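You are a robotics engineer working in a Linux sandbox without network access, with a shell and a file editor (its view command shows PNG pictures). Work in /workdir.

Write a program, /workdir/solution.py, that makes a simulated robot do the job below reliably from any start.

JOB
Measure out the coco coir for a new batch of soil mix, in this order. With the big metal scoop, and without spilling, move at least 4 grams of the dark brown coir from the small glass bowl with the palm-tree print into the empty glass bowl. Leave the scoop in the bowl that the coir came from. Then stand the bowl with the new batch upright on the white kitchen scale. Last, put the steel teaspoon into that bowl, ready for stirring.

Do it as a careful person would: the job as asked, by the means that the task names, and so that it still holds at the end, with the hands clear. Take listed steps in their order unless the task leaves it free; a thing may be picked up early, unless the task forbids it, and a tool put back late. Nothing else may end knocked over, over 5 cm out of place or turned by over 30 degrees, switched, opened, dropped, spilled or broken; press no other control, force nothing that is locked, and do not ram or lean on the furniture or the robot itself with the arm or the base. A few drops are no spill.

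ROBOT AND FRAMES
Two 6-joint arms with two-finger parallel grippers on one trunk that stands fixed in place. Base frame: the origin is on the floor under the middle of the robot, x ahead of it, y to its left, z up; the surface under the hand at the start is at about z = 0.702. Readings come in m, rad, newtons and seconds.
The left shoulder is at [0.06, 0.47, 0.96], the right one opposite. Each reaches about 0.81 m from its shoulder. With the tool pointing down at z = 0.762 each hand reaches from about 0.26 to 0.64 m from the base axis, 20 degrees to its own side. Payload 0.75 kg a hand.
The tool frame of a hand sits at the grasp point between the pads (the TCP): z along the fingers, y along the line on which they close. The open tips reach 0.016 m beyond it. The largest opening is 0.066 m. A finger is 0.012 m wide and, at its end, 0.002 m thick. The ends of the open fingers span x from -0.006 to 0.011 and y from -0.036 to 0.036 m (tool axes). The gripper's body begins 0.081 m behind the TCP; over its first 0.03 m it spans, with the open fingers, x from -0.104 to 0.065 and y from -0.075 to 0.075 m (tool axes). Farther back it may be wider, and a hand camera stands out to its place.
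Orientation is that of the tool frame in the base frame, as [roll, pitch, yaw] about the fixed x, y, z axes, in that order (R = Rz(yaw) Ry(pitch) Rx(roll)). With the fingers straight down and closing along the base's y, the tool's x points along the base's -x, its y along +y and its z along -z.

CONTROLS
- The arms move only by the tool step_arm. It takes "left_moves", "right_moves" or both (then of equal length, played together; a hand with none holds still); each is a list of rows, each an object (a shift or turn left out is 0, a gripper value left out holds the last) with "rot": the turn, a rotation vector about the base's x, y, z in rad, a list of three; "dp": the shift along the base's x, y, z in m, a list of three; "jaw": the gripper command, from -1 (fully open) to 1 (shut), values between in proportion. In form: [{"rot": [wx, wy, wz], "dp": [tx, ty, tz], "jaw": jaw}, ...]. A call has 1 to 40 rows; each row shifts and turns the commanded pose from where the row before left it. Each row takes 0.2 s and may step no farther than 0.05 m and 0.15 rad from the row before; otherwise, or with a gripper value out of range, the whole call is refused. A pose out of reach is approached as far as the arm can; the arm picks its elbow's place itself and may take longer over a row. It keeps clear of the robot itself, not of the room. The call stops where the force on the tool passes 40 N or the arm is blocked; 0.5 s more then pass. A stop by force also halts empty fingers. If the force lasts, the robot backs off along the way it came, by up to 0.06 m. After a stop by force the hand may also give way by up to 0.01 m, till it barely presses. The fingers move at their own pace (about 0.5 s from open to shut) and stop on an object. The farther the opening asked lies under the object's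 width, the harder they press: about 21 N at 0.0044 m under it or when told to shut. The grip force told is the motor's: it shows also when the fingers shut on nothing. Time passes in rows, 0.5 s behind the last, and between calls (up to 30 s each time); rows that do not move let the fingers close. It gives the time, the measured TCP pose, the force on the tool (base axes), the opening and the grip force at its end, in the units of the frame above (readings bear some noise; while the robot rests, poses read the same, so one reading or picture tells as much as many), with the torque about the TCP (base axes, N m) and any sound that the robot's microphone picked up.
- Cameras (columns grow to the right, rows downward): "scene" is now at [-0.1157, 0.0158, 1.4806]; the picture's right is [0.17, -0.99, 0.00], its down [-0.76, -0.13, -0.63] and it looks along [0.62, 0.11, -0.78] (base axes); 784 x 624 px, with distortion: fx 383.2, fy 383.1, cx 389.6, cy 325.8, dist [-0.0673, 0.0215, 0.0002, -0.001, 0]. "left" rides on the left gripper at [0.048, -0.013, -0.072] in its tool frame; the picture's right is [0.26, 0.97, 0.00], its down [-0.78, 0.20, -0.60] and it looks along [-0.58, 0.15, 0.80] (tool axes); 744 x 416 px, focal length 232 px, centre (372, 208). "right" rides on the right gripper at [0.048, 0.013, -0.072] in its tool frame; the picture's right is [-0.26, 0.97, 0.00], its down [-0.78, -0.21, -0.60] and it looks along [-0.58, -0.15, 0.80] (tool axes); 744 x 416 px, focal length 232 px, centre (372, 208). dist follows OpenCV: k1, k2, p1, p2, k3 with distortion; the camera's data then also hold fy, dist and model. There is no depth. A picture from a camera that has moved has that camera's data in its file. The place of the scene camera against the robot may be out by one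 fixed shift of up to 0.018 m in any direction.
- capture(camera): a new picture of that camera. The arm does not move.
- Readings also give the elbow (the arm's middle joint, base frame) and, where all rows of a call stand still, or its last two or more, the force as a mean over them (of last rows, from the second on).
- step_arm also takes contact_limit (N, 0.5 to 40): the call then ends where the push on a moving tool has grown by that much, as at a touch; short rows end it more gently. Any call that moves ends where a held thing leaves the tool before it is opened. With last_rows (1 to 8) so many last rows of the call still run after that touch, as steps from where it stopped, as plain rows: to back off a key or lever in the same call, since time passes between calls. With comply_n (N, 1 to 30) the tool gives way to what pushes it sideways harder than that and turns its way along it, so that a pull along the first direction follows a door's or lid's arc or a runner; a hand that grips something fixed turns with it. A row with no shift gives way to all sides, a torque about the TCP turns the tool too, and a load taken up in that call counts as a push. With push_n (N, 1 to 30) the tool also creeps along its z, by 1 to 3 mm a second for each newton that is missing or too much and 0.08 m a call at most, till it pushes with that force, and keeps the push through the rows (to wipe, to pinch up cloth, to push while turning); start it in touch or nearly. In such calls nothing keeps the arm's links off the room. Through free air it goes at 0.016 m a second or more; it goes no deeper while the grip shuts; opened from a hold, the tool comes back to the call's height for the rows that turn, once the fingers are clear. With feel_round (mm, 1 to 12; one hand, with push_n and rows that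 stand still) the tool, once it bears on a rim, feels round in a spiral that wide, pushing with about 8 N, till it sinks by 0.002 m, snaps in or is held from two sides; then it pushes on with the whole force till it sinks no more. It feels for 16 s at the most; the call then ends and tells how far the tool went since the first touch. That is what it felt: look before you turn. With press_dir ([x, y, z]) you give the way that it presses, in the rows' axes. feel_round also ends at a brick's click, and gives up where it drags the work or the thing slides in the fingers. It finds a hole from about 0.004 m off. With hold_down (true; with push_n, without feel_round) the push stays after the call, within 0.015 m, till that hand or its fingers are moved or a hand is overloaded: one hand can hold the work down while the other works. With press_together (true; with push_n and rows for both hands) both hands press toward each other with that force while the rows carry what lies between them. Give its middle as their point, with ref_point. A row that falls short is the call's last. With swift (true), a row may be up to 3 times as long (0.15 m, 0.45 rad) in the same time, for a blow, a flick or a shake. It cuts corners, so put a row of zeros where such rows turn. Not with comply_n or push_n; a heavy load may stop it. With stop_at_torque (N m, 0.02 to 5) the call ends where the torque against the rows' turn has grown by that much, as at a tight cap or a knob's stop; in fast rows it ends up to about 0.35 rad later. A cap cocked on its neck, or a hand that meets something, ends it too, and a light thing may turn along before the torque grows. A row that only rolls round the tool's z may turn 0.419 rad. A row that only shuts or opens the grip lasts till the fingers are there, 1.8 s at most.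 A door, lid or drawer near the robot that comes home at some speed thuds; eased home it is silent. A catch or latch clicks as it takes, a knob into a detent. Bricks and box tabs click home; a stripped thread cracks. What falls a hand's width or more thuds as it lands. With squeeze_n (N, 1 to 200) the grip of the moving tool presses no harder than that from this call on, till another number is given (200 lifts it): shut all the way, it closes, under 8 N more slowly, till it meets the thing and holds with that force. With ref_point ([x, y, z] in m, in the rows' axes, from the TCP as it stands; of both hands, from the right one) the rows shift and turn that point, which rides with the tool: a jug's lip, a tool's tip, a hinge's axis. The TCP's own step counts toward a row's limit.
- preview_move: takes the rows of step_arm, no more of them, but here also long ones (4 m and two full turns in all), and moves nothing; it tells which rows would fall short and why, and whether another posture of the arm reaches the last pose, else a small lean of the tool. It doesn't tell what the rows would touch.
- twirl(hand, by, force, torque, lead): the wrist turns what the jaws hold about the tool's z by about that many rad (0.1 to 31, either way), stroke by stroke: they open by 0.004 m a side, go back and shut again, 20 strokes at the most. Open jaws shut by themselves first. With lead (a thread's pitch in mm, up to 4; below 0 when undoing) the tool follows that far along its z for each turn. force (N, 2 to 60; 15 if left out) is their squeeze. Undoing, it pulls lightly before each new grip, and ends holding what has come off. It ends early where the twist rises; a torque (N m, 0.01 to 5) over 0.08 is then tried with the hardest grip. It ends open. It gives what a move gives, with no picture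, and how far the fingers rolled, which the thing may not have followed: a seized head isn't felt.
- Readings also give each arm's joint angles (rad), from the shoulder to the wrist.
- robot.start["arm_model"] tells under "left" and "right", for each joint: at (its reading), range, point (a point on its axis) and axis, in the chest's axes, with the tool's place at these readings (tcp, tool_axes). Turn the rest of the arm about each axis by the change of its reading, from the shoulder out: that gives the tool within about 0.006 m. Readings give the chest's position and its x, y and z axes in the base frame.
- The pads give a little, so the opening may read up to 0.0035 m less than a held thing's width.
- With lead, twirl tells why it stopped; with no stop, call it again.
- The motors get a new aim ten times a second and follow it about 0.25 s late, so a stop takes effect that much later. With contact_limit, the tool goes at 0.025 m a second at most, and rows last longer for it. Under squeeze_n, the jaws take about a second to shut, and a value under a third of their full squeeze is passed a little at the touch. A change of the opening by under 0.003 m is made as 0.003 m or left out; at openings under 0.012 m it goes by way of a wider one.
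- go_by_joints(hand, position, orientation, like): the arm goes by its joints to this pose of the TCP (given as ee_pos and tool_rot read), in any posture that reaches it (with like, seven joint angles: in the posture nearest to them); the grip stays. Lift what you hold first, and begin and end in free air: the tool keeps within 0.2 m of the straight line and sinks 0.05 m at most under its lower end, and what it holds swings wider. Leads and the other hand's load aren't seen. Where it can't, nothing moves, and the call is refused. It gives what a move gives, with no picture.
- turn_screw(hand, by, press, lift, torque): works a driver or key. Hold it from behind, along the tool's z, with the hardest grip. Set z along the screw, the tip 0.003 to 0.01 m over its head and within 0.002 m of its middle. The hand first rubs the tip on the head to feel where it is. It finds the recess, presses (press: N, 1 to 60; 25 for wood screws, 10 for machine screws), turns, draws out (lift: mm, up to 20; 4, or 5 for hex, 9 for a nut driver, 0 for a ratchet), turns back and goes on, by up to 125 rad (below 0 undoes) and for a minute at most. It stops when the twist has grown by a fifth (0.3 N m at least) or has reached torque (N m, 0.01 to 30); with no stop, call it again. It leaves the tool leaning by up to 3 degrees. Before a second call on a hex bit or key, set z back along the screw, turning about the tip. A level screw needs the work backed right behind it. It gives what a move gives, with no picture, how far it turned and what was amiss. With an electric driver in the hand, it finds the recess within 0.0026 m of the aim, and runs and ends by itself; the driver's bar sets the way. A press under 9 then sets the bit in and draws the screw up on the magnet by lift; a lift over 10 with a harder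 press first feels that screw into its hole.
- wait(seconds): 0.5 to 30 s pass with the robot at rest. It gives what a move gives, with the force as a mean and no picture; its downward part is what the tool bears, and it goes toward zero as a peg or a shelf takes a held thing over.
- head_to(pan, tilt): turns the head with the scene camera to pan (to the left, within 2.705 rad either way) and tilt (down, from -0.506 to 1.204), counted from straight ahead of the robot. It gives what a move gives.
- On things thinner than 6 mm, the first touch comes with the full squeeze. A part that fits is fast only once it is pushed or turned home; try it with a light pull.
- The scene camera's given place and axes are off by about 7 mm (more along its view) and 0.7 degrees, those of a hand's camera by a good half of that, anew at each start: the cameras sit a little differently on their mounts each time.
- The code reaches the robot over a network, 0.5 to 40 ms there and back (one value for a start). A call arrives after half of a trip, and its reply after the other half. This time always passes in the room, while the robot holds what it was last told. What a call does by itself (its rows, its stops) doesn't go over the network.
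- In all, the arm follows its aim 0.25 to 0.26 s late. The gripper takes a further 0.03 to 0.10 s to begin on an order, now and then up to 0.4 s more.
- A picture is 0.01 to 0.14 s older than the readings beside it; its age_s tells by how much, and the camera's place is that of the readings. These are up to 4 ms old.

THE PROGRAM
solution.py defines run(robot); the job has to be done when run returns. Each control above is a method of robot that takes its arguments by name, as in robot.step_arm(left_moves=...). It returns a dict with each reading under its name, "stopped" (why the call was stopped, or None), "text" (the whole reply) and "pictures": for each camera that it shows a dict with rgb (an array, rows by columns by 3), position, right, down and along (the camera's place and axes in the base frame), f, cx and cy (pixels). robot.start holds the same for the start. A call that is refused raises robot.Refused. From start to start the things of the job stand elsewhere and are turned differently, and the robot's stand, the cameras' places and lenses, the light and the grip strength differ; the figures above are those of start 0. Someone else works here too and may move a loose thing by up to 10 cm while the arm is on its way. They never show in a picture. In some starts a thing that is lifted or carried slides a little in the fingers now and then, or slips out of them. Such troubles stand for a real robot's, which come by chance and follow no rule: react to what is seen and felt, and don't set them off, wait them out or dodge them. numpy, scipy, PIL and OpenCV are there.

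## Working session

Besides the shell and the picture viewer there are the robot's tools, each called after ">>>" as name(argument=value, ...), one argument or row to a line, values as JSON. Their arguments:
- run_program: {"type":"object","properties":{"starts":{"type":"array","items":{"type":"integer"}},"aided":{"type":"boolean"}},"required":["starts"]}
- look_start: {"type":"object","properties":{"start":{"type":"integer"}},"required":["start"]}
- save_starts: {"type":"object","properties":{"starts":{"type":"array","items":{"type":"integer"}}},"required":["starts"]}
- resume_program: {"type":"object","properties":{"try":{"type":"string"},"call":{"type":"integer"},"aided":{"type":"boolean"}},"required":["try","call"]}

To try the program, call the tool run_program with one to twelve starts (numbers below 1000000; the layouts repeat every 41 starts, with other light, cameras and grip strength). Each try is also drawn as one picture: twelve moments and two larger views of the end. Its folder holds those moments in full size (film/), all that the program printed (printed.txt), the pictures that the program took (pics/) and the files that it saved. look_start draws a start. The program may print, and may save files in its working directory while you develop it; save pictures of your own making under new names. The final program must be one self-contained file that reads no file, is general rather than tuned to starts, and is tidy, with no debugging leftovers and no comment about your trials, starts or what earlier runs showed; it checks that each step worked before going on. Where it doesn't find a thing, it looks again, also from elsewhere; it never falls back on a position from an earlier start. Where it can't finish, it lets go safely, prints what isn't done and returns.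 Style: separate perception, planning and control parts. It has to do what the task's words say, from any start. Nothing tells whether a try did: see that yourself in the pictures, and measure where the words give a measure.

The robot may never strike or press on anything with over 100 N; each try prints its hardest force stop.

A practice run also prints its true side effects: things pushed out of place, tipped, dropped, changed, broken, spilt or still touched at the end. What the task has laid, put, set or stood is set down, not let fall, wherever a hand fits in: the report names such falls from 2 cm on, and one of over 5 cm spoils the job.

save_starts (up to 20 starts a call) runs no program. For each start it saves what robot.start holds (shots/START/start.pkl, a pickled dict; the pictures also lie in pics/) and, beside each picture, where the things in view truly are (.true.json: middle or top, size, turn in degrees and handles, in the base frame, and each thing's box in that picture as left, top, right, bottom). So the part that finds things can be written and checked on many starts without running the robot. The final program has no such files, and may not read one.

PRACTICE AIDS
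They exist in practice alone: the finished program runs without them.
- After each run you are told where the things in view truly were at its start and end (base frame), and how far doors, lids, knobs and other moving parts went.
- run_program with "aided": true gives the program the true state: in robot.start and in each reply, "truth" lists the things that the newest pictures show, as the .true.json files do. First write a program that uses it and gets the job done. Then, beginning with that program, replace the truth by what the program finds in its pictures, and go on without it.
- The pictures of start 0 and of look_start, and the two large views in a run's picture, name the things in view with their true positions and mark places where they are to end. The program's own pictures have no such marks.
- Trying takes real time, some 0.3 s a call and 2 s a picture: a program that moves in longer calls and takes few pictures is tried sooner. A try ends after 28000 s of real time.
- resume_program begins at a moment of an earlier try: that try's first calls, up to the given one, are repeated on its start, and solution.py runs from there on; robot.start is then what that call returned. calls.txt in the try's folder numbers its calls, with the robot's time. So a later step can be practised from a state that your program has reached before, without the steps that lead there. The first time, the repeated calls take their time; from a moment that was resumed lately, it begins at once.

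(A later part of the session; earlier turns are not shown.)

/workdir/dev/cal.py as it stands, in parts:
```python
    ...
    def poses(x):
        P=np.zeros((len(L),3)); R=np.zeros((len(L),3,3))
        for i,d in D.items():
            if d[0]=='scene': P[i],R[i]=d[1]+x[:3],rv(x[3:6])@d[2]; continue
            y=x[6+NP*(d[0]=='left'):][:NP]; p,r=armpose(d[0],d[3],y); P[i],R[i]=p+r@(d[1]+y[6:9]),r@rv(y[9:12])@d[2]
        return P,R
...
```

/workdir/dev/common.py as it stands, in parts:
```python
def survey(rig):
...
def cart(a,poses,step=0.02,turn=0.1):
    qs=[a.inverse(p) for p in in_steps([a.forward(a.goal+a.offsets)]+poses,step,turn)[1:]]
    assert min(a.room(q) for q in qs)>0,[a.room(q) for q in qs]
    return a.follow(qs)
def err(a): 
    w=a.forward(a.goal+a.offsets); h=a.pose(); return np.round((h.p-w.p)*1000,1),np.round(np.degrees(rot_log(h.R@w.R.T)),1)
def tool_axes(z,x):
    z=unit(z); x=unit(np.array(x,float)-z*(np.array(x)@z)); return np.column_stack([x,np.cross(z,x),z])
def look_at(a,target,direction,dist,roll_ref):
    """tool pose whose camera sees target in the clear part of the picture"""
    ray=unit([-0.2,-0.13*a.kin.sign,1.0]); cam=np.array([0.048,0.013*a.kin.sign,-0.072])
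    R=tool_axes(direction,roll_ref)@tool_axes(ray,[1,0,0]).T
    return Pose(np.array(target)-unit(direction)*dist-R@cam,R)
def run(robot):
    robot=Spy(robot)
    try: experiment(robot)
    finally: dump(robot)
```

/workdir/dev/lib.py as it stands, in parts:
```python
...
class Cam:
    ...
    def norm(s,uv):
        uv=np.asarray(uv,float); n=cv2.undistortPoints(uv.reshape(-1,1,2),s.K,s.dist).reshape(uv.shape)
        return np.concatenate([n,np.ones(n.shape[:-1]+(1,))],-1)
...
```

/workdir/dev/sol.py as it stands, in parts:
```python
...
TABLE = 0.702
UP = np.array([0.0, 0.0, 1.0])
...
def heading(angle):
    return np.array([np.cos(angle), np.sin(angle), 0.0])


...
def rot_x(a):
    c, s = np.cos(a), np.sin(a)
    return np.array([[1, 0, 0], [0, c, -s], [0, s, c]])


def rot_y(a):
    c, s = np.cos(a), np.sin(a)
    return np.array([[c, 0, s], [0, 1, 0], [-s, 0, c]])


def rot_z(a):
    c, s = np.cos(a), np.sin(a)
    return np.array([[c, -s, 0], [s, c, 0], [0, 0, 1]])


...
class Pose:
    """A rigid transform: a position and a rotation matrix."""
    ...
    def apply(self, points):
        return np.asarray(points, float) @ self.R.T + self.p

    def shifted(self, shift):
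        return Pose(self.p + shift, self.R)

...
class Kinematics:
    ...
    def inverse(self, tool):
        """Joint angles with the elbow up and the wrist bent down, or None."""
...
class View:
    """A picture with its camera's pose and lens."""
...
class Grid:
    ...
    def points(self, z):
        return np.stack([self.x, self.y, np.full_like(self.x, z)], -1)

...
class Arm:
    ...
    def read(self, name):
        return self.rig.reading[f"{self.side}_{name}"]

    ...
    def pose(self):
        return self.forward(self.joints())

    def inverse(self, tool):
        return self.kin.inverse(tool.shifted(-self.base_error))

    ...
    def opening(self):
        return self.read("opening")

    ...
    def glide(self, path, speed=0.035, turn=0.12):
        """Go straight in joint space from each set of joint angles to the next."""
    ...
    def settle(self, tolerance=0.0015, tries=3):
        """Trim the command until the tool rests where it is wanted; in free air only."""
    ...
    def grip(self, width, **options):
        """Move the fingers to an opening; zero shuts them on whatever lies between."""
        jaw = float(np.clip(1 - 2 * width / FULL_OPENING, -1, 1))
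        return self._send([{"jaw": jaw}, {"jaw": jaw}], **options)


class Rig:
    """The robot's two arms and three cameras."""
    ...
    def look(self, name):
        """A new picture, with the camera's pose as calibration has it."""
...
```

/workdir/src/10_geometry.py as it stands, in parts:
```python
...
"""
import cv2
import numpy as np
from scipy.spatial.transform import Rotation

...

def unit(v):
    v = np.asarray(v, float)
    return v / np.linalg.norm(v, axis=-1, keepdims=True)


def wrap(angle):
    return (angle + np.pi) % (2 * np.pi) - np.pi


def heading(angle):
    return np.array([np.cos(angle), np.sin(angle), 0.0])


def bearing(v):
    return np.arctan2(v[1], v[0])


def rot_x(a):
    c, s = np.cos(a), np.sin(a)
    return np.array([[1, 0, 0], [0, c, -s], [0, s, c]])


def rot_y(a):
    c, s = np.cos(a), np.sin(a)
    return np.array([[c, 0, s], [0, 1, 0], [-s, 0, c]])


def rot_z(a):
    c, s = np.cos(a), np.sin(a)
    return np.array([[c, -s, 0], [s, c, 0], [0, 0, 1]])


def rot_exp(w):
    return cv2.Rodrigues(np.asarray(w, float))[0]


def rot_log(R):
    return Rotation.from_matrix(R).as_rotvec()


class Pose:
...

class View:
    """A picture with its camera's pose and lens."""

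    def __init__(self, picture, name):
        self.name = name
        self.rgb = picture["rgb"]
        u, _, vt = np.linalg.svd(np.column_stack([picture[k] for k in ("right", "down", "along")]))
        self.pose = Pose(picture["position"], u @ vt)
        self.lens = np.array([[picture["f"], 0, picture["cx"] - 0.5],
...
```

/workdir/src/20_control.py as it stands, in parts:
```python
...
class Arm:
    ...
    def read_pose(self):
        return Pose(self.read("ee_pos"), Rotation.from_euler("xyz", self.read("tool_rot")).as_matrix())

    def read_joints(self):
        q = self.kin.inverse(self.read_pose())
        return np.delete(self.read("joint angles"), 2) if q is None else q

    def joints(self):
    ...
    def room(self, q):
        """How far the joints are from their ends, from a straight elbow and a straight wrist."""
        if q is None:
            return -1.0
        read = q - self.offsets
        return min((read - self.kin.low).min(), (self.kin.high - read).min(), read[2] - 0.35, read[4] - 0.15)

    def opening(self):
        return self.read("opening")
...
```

View /workdir/view/m1.png

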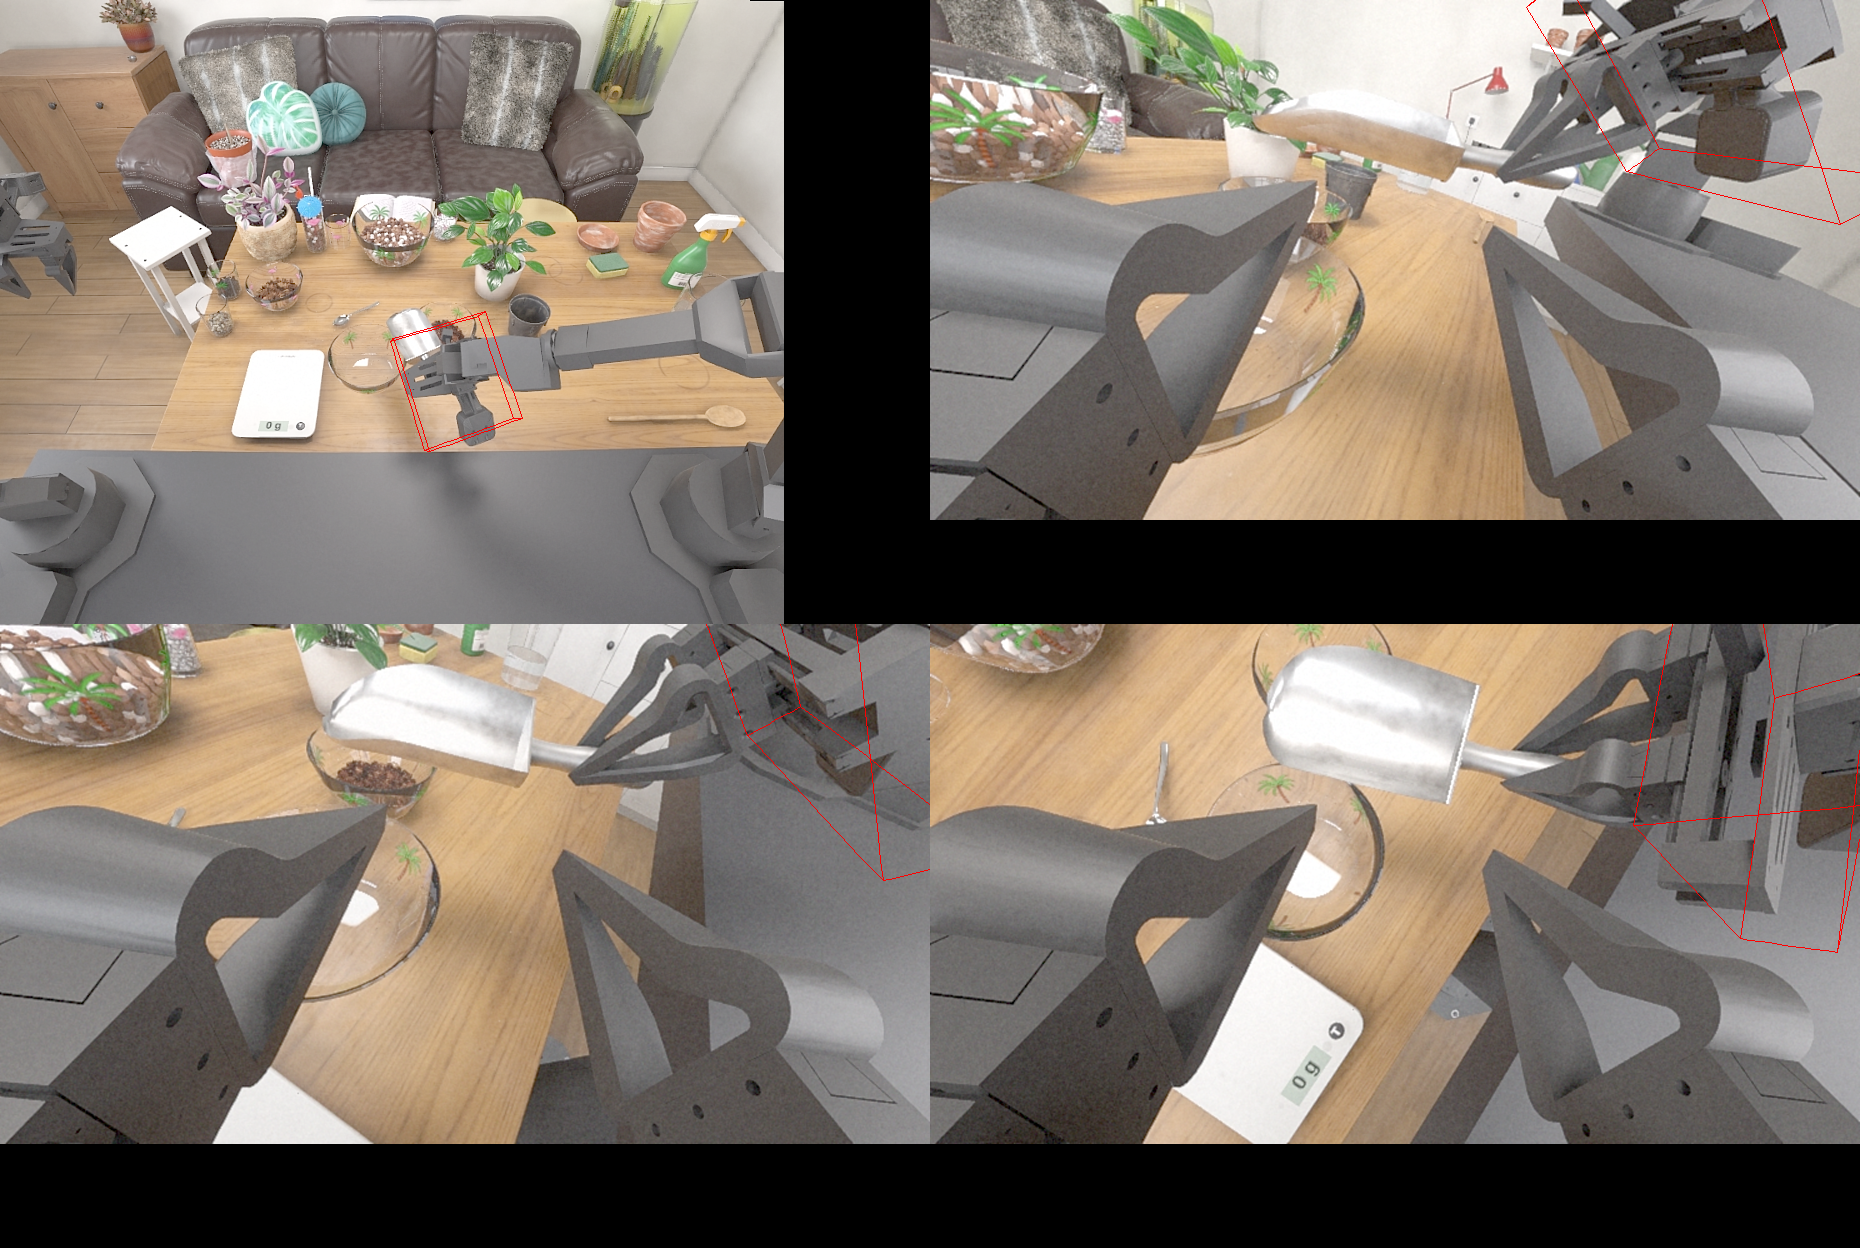

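```bash
cd /workdir; cp dev/harness.py dev/harness_old.py
cat > dev/harness.py <<'E'

# ---------------- dev harness ----------------
import pickle as _pk, time as _time, os as _os, sys as _sys, traceback as _tb
np.set_printoptions(suppress=True,precision=3,linewidth=200)
_F=open('out.txt','w') if __name__!='sol' else _sys.stdout
def P(*a): print(*a,file=_F,flush=True)
class EndOfLog(BaseException): pass
def _pack(r):
    r=dict(r)
    if r.get('pictures'): r['pictures']={k:dict(p,rgb=cv2.imencode('.png',p['rgb'],[16,1])[1]) for k,p in r['pictures'].items()}
    return r
def _unpack(r):
    r=dict(r)
    if r.get('pictures'): r['pictures']={k:dict(p,rgb=cv2.imdecode(p['rgb'],1)) for k,p in r['pictures'].items()}
    return r
def _flat(x):
    if isinstance(x,dict): return [v for k in sorted(x) for v in _flat(x[k])]
    if isinstance(x,(list,tuple,np.ndarray)): return [v for e in x for v in _flat(e)]
    return [float(x)] if isinstance(x,(int,float)) else [hash(x)%7]
class Spy:
    """Logs calls; with replay=(run,n) answers the first n calls from that run's log."""
    def __init__(s,robot,replay=None):
        s._r=robot; s.calls=[]; s.truth={}; s.n=0; s.queue=[]; s.warned=False
        s.Refused=robot.Refused if robot else type('Refused',(Exception,),{})
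        if replay:
            D=_pk.load(open(f'/workdir/runs/{replay[0]}/log.pkl','rb')); s.start=_unpack(D['start']); s.queue=D['calls'][:replay[1]]
        else: s.start=robot.start
        s._take(s.start)
    def _take(s,r):
        for t in r.get('truth') or []: s.truth[t['name']]=t
    def __getattr__(s,name):
        def g(**kw):
            if s.queue:
                n0,kw0,p=s.queue.pop(0)
                if n0!=name: raise EndOfLog(f'diverged at {s.n+1}: {n0} vs {name}')
                a,b=_flat(kw0),_flat(kw)
                if not s.warned and (len(a)!=len(b) or np.abs(np.array(a)-b).max()>2e-4): P('replay: other arguments at call',s.n+1); s.warned=True
                r=_unpack(p)
            elif s._r is None: raise EndOfLog('end of log')
            else:
                r=getattr(s._r,name)(**kw); p=_pack(r)
            s._take(r); s.n+=1; s.calls.append((name,kw,p))
            if r.get('stopped'): P('STOPPED',s.n,r['stopped'])
            return r
        return g
VIEWS=[]
_look=Rig.look
def _spy_look(self,name,*a,**k):
    v=_look(self,name,*a,**k); v.n=self.robot.n; v.truth=dict(self.robot.truth); v.tools={s:(a.pose(),a.opening()) for s,a in self.arms.items()}; VIEWS.append(v); return v
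Rig.look=_spy_look
def dump(robot):
    def pack(v):
        d={k:x for k,x in v.__dict__.items() if k not in('cache','pose','mount','tools','rgb')}
        d['pose']=(v.pose.p,v.pose.R); d['mount']=(v.mount.p,v.mount.R); d['tools']={s:(t.p,t.R,o) for s,(t,o) in v.tools.items()}
        d['free']=np.packbits(v.free); return d
    _pk.dump(dict(views=[pack(v) for v in VIEWS],calls=robot.calls,start=_pack(robot.start)),open('log.pkl','wb'))
def load(run):
    D=_pk.load(open(f'/workdir/runs/{run}/log.pkl','rb')); out=[]
    for d in D['views']:
        v=View.__new__(View); v.__dict__.update(d); v.pose=Pose(*d['pose']); v.mount=Pose(*d['mount']); v.cache={}
        v.rgb=cv2.imdecode(d['rgb'] if 'rgb' in d else D['calls'][d['n']-1][2]['pictures'][d['name']]['rgb'],1)
        v.free=np.unpackbits(d['free'])[:v.rgb[...,0].size].reshape(v.rgb.shape[:2])>0
        v.tools={s:(Pose(t[0],t[1]),t[2]) for s,t in d['tools'].items()}; out.append(v)
    return out,D
E
cat > dev/build.sh <<'E'
#!/bin/bash
# [REPLAY="run,n"] build.sh [experiment files]  -> solution.py ; also dev/sol.py for offline use
cd /workdir
R=None; [ -n "$REPLAY" ] && R="('${REPLAY%,*}',${REPLAY#*,})"
{ cat src/*.py dev/harness.py; echo "REPLAY=$R"; [ -n "$1" ] && cat "$@"; } > dev/sol.py
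if [ -n "$1" ]; then cp dev/sol.py solution.py; else cat src/*.py > solution.py; fi
python3 -m py_compile solution.py
E
sed -i 's/robot=Spy(robot)/robot=Spy(robot,REPLAY)/' dev/common.py
cat > src/15_shapes.py <<'E'


# =============================================================================
# Shapes of the things
# =============================================================================

class BowlShape:
    """A round glass bowl; its frame lies under the middle of its foot."""

    WALL, FLOOR = 0.0035, 0.006

    def __init__(self, radius, height):
        self.radius, self.height = radius, height
        self.radii = radius * np.array([0.55, 0.76, 0.86, 0.945, 1.0])
        self.levels = height * np.array([0.0, 0.27, 0.48, 0.685, 1.0])

    def lift(self, points, gap):
        """How far the points have to rise to lie that gap clear of the bowl."""
        r = np.hypot(points[:, 0], points[:, 1])
        inside = np.interp(r + self.WALL + gap, self.radii, self.levels)
        surface = np.where(r < self.radius + gap, np.maximum(inside, self.FLOOR), 0.0)
        return (surface + gap - points[:, 2]).max()


class ScoopShape:
    """The scoop; its frame lies where the handle meets the pan, x to the tip, z up."""

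    STATIONS = np.array([[0, 35.5, 10.5, -22.5], [40, 37.4, 10.7, -23.3], [70, 37.6, 10.0, -24.0],
                         [86, 37.3, 6.6, -24.0], [105, 35.6, -1.3, -23.3], [114, 31.0, -5.5, -22.5],
                         [121, 24.8, -9.2, -21.5], [128, 13.0, -16.0, -20.0], [131, 0.5, -18.9, -19.0]]) / 1000
    TIP = np.array([0.131, 0.0, -0.019])
    HANDLE = 0.09

    def __init__(self):
        x = np.r_[np.arange(0, 0.12, 0.004), np.arange(0.12, 0.1311, 0.002), 0.131]
        self.pan = np.concatenate([self.section(station) for station in x])

    def section(self, x, count=13):
        """Points across the pan, from rim to rim."""
        width, rim, keel = (np.interp(x, self.STATIONS[:, 0], column) for column in self.STATIONS.T[1:])
        radius = (width**2 + (rim - keel)**2) / (2 * (rim - keel))
        angle = np.linspace(-1, 1, count) * np.arctan2(width, radius - rim + keel)
        return np.c_[np.full(count, x), radius * np.sin(angle), keel + radius * (1 - np.cos(angle))]


COIR_BOWL = BowlShape(0.072, 0.073)
BATCH_BOWL = BowlShape(0.085, 0.081)
SCOOP = ScoopShape()
E
cat > dev/e3.py <<'E'
def over_bowl(shape,centre,psi,pitch,r,gap,roll=0.0,side=0.0):
    R=rot_z(psi)@rot_y(pitch)@rot_x(roll)
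    S=Pose(heading(psi)*r+heading(psi+np.pi/2)*side-R@SCOOP.TIP,R)
    return S.shifted(centre+UP*shape.lift(S.apply(SCOOP.pan),gap))
def grasp_on_scoop(x,gam,rho,flip=1):
    return Pose([x,0,0],rot_x(rho)@tool_axes([np.cos(gam),0,-np.sin(gam)],flip*np.array([np.sin(gam),0,np.cos(gam)])))
def true_scoop(robot):
    t=robot.truth['flour scoop']; back=heading(np.radians(t['yaw']))
    return Pose(np.r_[(np.array(t['centre'])+0.020*back)[:2],0.724],rot_z(np.radians(t['yaw'])+np.pi)@rot_x(np.radians(-10.2)))
def foot(robot,n): return np.r_[robot.truth[n]['centre'][:2],TABLE]
STROKE=[(65,-0.030),(58,-0.018),(50,-0.003),(43,0.012),(37,0.026),(32,0.037),(27,0.046),(22,0.053),(16,0.058),(10,0.061),(4,0.063),(-3,0.062),(-10,0.055),(-15,0.045)]
def show(robot,a,S=None):
    t=robot.truth['flour scoop']; b=robot.truth['small palm-print bowl']
    P(robot.n,'err',*err(a),'F',np.round(a.read('contact_force'),1),'scoop',t['centre'],t['tilt'],'want',None if S is None else S.apply([0.02,0,0]),'bowl',b['centre'],b['yaw'],b['tilt'])
def experiment(robot):
    rig=Rig(robot); survey(rig); a=rig.arms['right']; L=rig.arms['left']
    G=grasp_on_scoop(-0.037,np.radians(55),np.radians(0))
    T=true_scoop(robot)@G
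    a.glide([a.inverse(T.shifted(UP*0.15))]); cart(a,[T.shifted(UP*0.04)]); a.settle()
    cart(a,[T],0.012); a.settle(); a.grip(0); P('open',a.opening(),a.read('gripper_force'))
    cart(a,[T.shifted(UP*0.16)]); rig.look('right'); P('held',robot.n)
    psi=np.radians(35)
    for rep in range(2):
        c=foot(robot,'small palm-print bowl'); m=foot(robot,'medium palm-print bowl')
        path=[over_bowl(COIR_BOWL,c,psi,np.radians(p),r,0.002) for p,r in STROKE]
        cart(a,[path[0].shifted(UP*0.11)@G]); cart(a,[path[0].shifted(UP*0.045)@G]); a.settle()
        L.glide([L.inverse(look_at(L,c+UP*0.04,[0.35,-0.8,-0.75],0.2,UP))]); rig.look('left'); show(robot,a,path[0].shifted(UP*0.045))
        for k in range(0,len(path),2):
            cart(a,[S@G for S in path[k:k+2]],0.005,0.04); rig.look('left'); show(robot,a,path[k+1])
        up=path[-1].shifted(UP*0.02); cart(a,[up@G],0.005); rig.look('left'); rig.look('scene')
        L.glide([L.inverse(look_at(L,m+UP*0.04,[0.1,-0.8,-0.6],0.25,UP))])
        psi2=np.radians(70)
        d=[over_bowl(BATCH_BOWL,m,psi2,np.radians(p),r,0.008) for p,r in [(-15,0.0),(0,0.0),(15,0.01),(30,0.015),(45,0.01),(55,0.0)]]
        cart(a,[d[0].shifted(UP*0.01)@G],0.008,0.04); rig.look('left')
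        for k in (1,3):
            cart(a,[S@G for S in d[k:k+2]],0.006,0.04); rig.look('left'); show(robot,a,d[k+1])
        cart(a,[d[-1]@G],0.006,0.04); cart(a,[d[-1].shifted(UP*0.1)@G]); rig.look('left'); rig.look('scene')
E
dev/build.sh dev/common.py dev/e3.py
cat > dev/t0.py <<'E'
import sys; sys.path.insert(0,'/workdir/dev')
from sol import *
im=np.full((800,1400,3),255,np.uint8); f=lambda x,z:(int(1000+x*4000),int(760-z*4000))
B=COIR_BOWL
for s in(1,-1):
    for w in(0,B.WALL): cv2.polylines(im,[np.array([f(s*(r-w),z) for r,z in zip(B.radii,B.levels)])],False,(0,0,0),2)
for k,(p,r) in enumerate(STROKE):
    S=over_bowl(B,np.zeros(3),0,np.radians(p),r,0.002); X=S.apply(SCOOP.pan).reshape(-1,13,3)
    col=(k*18,100,255-k*18)
    cv2.polylines(im,[np.array([f(x,z) for x,y,z in np.r_[X[:,6],X[::-1,0]]])],True,col,1)
    print(p,r,S.apply(SCOOP.TIP))
cv2.imwrite('view/m1.png',im)
E
python3 dev/t0.py
```

```text
65 -0.03 [-0.03   0.     0.008]
58 -0.018 [-0.018  0.     0.008]
50 -0.003 [-0.003  0.     0.008]
43 0.012 [0.012 0.    0.008]
37 0.026 [0.026 0.    0.009]
32 0.037 [0.037 0.    0.013]
27 0.046 [0.046 0.    0.021]
22 0.053 [0.053 0.    0.03 ]
16 0.058 [0.058 0.    0.042]
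10 0.061 [0.061 0.    0.056]
4 0.063 [0.063 0.    0.069]
-3 0.062 [0.062 0.    0.085]
-10 0.055 [0.055 0.    0.101]
-15 0.045 [0.045 0.    0.11 ]
```

View /workdir/view/m1.png

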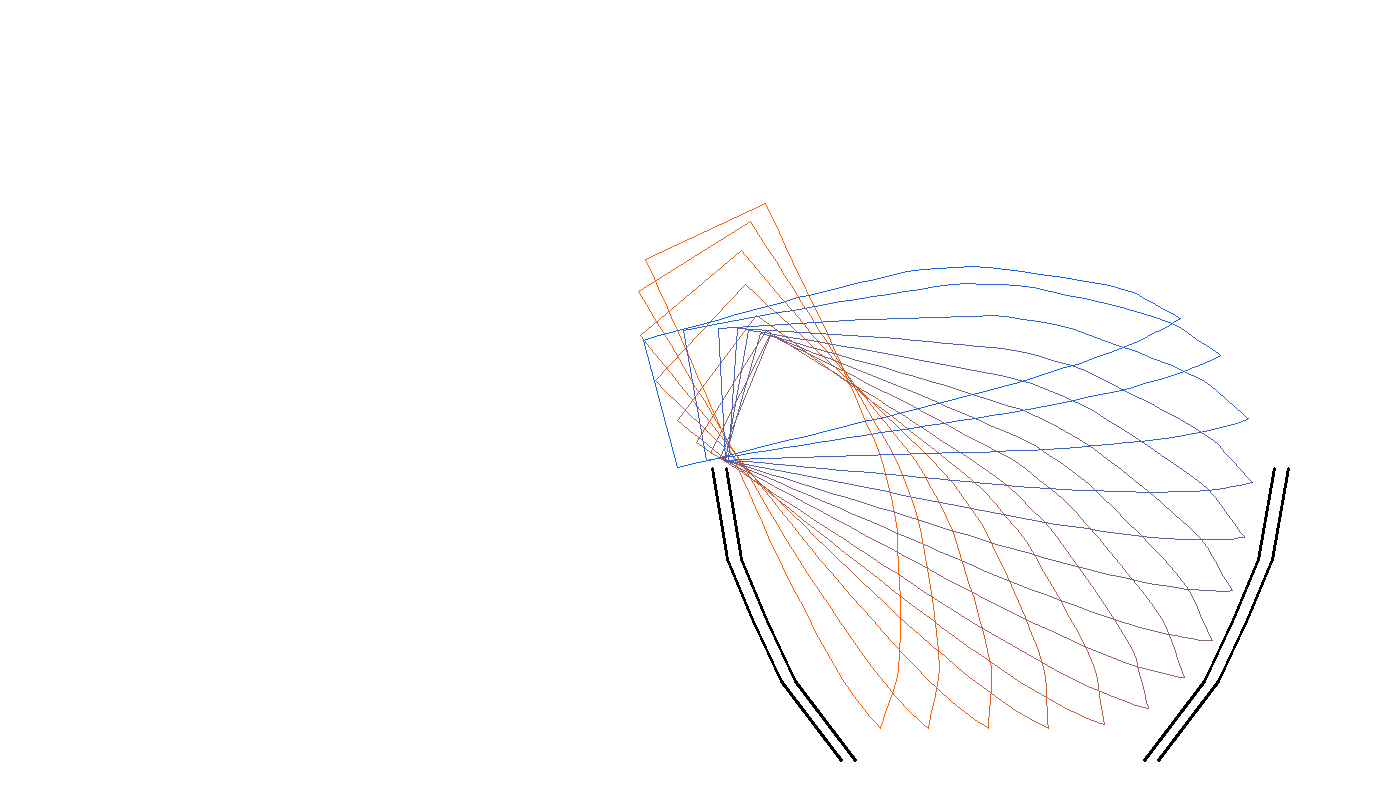

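>>> run_program(
  starts=[3],
  aided=true,
)

```text
start 3: the program crashed; ended at 94 s after 55 calls; force stops 0; side effects: none; picture: runs/009_start3/film.png
truly, at the start (base frame, m): flour scoop middle [0.33, -0.227, 0.723], turned -124.0 degrees; small palm-print bowl middle [0.51, -0.12, 0.738], turned -90.0 degrees; medium palm-print bowl middle [0.42, 0.05, 0.742], turned -90.0 degrees; kitchen scale pan top [0.388, 0.24, 0.72], turned -90.0 degrees; teaspoon middle [0.606, 0.088, 0.709], turned 127.0 degrees; kitchen scale tare button middle [0.284, 0.185, 0.721], slid to -0.0 (shut 0.0, open 0.002); kitchen scale middle [0.37, 0.24, 0.711], turned -90.0 degrees; small nursery pot middle [0.545, -0.32, 0.744], turned -90.0 degrees
truly, at the end (base frame, m): flour scoop middle [0.33, -0.227, 0.723], turned -124.0 degrees; small palm-print bowl middle [0.51, -0.12, 0.738], turned -90.0 degrees; medium palm-print bowl middle [0.42, 0.05, 0.742], turned -90.0 degrees; kitchen scale pan top [0.388, 0.24, 0.72], turned -90.0 degrees; teaspoon middle [0.606, 0.088, 0.709], turned 127.0 degrees; small nursery pot middle [0.545, -0.32, 0.744], turned -90.0 degrees; wooden spoon middle [0.3, -0.6, 0.71], turned -90.0 degrees; plain glass tumbler middle [0.565, 0.425, 0.745], turned -20.0 degrees; potted climbing plant middle [0.74, -0.27, 0.815], turned -90.0 degrees
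truly, parts that move: kitchen scale tare button slides from 0 (shut) to 2 (open) mm: -0 at the start, -0 to -0 on the way, -0 at the end
Traceback (most recent call last):
  File "solution.py", line 605, in run
    try: experiment(robot)
         ~~~~~~~~~~^^^^^^^
  File "solution.py", line 625, in experiment
    a.glide([a.inverse(T.shifted(UP*0.15))]); cart(a,[T.shifted(UP*0.04)]); a.settle()
                                              ~~~~^^^^^^^^^^^^^^^^^^^^^^^^
  File "solution.py", line 592, in cart
    assert min(a.room(q) for q in qs)>0,[a.room(q) for q in qs]
           ^^^^^^^^^^^^^^^^^^^^^^^^^^^^
AssertionError: [np.float64(-0.06795318423847281), np.float64(0.016565318175444765), np.float64(0.005008330627811031), np.float64(-0.05097362544854622), np.float64(-0.08073932363202463), np.float64(-0.09870451167414229)]
```

```bash
cd /workdir; python3 - <<'E'
import re
s=open('src/10_geometry.py').read()
a=s.index('def unit(v):'); b=s.index('class View:')
new='''def unit(v):
    v = np.asarray(v, float)
    return v / np.linalg.norm(v, axis=-1, keepdims=True)


def wrap(angle):
    return (angle + np.pi) % (2 * np.pi) - np.pi


def heading(angle):
    return np.stack([np.cos(angle), np.sin(angle), np.zeros(np.shape(angle))], -1)


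def bearing(v):
    return np.arctan2(v[..., 1], v[..., 0])


def combinations(*values):
    """Every way to take one of each list, as one flat array for each list."""
    return [a.ravel() for a in np.meshgrid(*values, indexing="ij")]


def rot_about(axis, angle):
    i, j = (axis + 1) % 3, (axis + 2) % 3
    R = np.zeros(np.shape(angle) + (3, 3))
    R[..., axis, axis] = 1
    R[..., i, i] = R[..., j, j] = np.cos(angle)
    R[..., j, i] = np.sin(angle)
    R[..., i, j] = -R[..., j, i]
    return R


rot_x, rot_y, rot_z = (partial(rot_about, axis) for axis in range(3))


def rot_exp(w):
    w = np.array(w, float)
    return Rotation.from_rotvec(w.reshape(-1, 3)).as_matrix().reshape(w.shape + (3,))


def rot_log(R):
    return Rotation.from_matrix(np.array(R).reshape(-1, 3, 3)).as_rotvec().reshape(R.shape[:-1])


def turned(R, v):
    return (R @ np.asarray(v, float)[..., None])[..., 0]


def back(R):
    return np.swapaxes(R, -1, -2)


class Pose:
    """A rigid transform, or a whole array of them: positions and rotation matrices."""

    def __init__(self, p=(0, 0, 0), R=np.eye(3)):
        self.shape = np.broadcast_shapes(np.shape(p)[:-1], np.shape(R)[:-2])
        self.p = np.zeros(self.shape + (3,)) + p
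        self.R = np.zeros(self.shape + (3, 3)) + R

    @staticmethod
    def chain(*parts):
        """Single poses and rows of poses, joined to one row."""
        return Pose(np.concatenate([part.p.reshape(-1, 3) for part in parts]),
                    np.concatenate([part.R.reshape(-1, 3, 3) for part in parts]))

    def __getitem__(self, index):
        return Pose(self.p[index], self.R[index])

    def __matmul__(self, other):
        return Pose(self.p + turned(self.R, other.p), self.R @ other.R)

    def inv(self):
        return Pose(-turned(back(self.R), self.p), back(self.R))

    def apply(self, points):
        moved = np.asarray(points, float) @ back(self.R)
        return moved + (self.p[..., None, :] if self.shape and np.ndim(points) > 1 else self.p)

    def shifted(self, shift):
        return Pose(self.p + shift, self.R)

    def nudged(self, change):
        """Shifted by the first three numbers and turned by the last three, in its own axes."""
        return self @ Pose(change[..., :3], rot_exp(change[..., 3:]))

    def toward(self, other, share):
        share = np.asarray(share, float)[..., None]
        turn = rot_exp(share * rot_log(other.R @ back(self.R)))
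        return Pose(self.p + share * (other.p - self.p), turn @ self.R)

    def gap(self, other):
        """Distance and angle to another pose."""
        return np.linalg.norm(other.p - self.p, axis=-1), np.linalg.norm(rot_log(other.R @ back(self.R)), axis=-1)


def in_steps(poses, step, turn):
    """A row of poses, with more put between them so that neighbours lie close."""
    dense = [poses[0]]
    for k in range(poses.shape[0] - 1):
        distance, angle = poses[k].gap(poses[k + 1])
        n = int(max(distance / step, angle / turn)) + 1
        dense.append(poses[k].toward(poses[k + 1], np.arange(1, n + 1) / n))
    return Pose.chain(*dense)


class Kinematics:
    """One arm's six joints, from the shoulder out."""

    UPPER, FORE, HAND, CRANK = 0.3059, 0.3, 0.1997, 0.1974

    def __init__(self, side, start):
        model = start["arm_model"][side]
        limits = np.delete(np.array(model["range"]), 2, axis=0)
        self.low, self.high = limits.T
        self.shoulder = np.array(start["chest position"]) + model["point"][1]
        self.sign = 1 if side == "right" else -1

    def links(self, joints):
        """The elbow's place, the wrist's place and the tool's pose."""
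        q = np.moveaxis(joints, -1, 0)
        waist = rot_z(self.sign * q[0])
        fore = waist @ rot_y(q[1] + q[2])
        R = fore @ rot_z(self.sign * q[3]) @ rot_y(q[4]) @ rot_z(self.sign * q[5])
        elbow = self.shoulder + (waist @ rot_y(q[1] + self.CRANK))[..., 2] * self.UPPER
        wrist = elbow + fore[..., 2] * self.FORE
        return elbow, wrist, Pose(wrist + R[..., 2] * self.HAND, R)

    def forward(self, joints):
        return self.links(joints)[2]

    def inverse(self, tool):
        """Joint angles with the elbow up and the wrist's bend positive; the elbow is straight if out of reach."""
        d = tool.p - tool.R[..., 2] * self.HAND - self.shoulder
        span = np.clip(np.linalg.norm(d, axis=-1), 0.02, self.UPPER + self.FORE - 1e-6)
        rise = np.arctan2(np.hypot(d[..., 0], d[..., 1]), d[..., 2])
        upper = rise - np.arccos((self.UPPER**2 + span**2 - self.FORE**2) / (2 * self.UPPER * span))
        fore = rise + np.arccos((self.FORE**2 + span**2 - self.UPPER**2) / (2 * self.FORE * span))
        M = back(rot_z(bearing(d)) @ rot_y(fore)) @ tool.R
        return np.stack([self.sign * bearing(d), upper - self.CRANK, fore - upper + self.CRANK,
                         self.sign * np.arctan2(M[..., 1, 2], M[..., 0, 2]),
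                         np.arccos(np.clip(M[..., 2, 2], -1, 1)),
                         self.sign * np.arctan2(M[..., 2, 1], -M[..., 2, 0])], -1)


'''
s=s[:a]+new+s[b:]
s=s.replace('''import cv2
import numpy as np
''','''from functools import partial

import cv2
import numpy as np
from scipy import ndimage
''')
open('src/10_geometry.py','w').write(s)
s=open('src/20_control.py').read()
s=s.replace('''        q = self.kin.inverse(self.read_pose())
        return np.delete(self.read("joint angles"), 2) if q is None else q
''','''        return self.kin.inverse(self.read_pose())
''')
s=s.replace('''        if q is None:
            return -1.0
        read = q - self.offsets
        return min((read - self.kin.low).min(), (self.kin.high - read).min(), read[2] - 0.35, read[4] - 0.15)
''','''        read = q - self.offsets
        low = np.maximum(self.kin.low, [-np.inf, -np.inf, 0.45, -np.inf, 0.15, -np.inf])
        return np.minimum(read - low, self.kin.high - read).min(-1)
''')
open('src/20_control.py','w').write(s)
E
python3 - <<'E'
import pickle,numpy as np
s=pickle.load(open('/workdir/shots/3/start.pkl','rb'))
print(np.array(s['arm_model']['right']['range']).T)
E
cat dev/summ.py | head -30; cat shots/3/pics/000_scene.true.json | head -c 600
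```

```text
[[-3.05433 -1.81514  0.       0.03491 -3.05433 -1.8326  -3.05433]
 [ 3.05433  1.22173  0.       3.10669  3.05433  2.19911  3.05433]]
import pickle, json, numpy as np, glob,sys
for i in range(40):
    s=pickle.load(open(f'shots/{i}/start.pkl','rb'))
    T={}
    for c in ['scene','left','right']:
        for t in json.load(open(f'shots/{i}/pics/000_{c}.true.json'))['things']:
            T.setdefault(t['name'],t)
    def f(n):
        t=T.get(n)
        if not t: return '   --   '
        c=t['centre']
        return f"({c[0]:.3f},{c[1]:+.3f},{c[2]:.3f},{t['yaw']:+4.0f})"
    print(i,'scoop',f('flour scoop'),'S',f('small palm-print bowl'),'M',f('medium palm-print bowl'),'sp',f('teaspoon'),'sc',f('kitchen scale'),'pot',f('small nursery pot'), [n for n in T if n not in ('flour scoop','small palm-print bowl','medium palm-print bowl','teaspoon','kitchen scale','small nursery pot','kitchen scale pan','kitchen scale tare button')])
for i in range(40):
    s=pickle.load(open(f'shots/{i}/start.pkl','rb'))
    T={}
    for c in ['scene','left','right']:
        for t in json.load(open(f'shots/{i}/pics/000_{c}.true.json'))['things']:
            T.setdefault(t['name'],t)
    print(i,s['left_ee_pos'],s['right_ee_pos'],s['head pan, tilt'],s['chest position'],s['pictures']['scene']['f'],s['pictures']['left']['f'],[T[n]['size'] for n in ('flour scoop','small palm-print bowl','medium palm-print bowl','teaspoon','kitchen scale') if n in T])
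{"time_s": 0.0, "things": [{"name": "flour scoop", "centre": [0.33, -0.227, 0.723], "size": [0.219, 0.075, 0.041], "yaw": -124.0, "tilt": 0, "foot_top_z": [0.702, 0.743], "handles": [[0.295, -0.282, 0.727]], "box": [442, 355, 543, 413]}, {"name": "small palm-print bowl", "centre": [0.51, -0.12, 0.738], "size": [0.144, 0.144, 0.073], "yaw": -90.0, "tilt": 0, "foot_top_z": [0.702, 0.775], "box": [402, 286, 465, 343]}, {"name": "medium palm-print bowl", "centre": [0.42, 0.05, 0.742], "size": [0.17, 0.17, 0.081], "yaw": -90.0, "tilt": 0, "foot_top_z": [0.702, 0.783], "box": [318, 310, 398, 381]}, 
```

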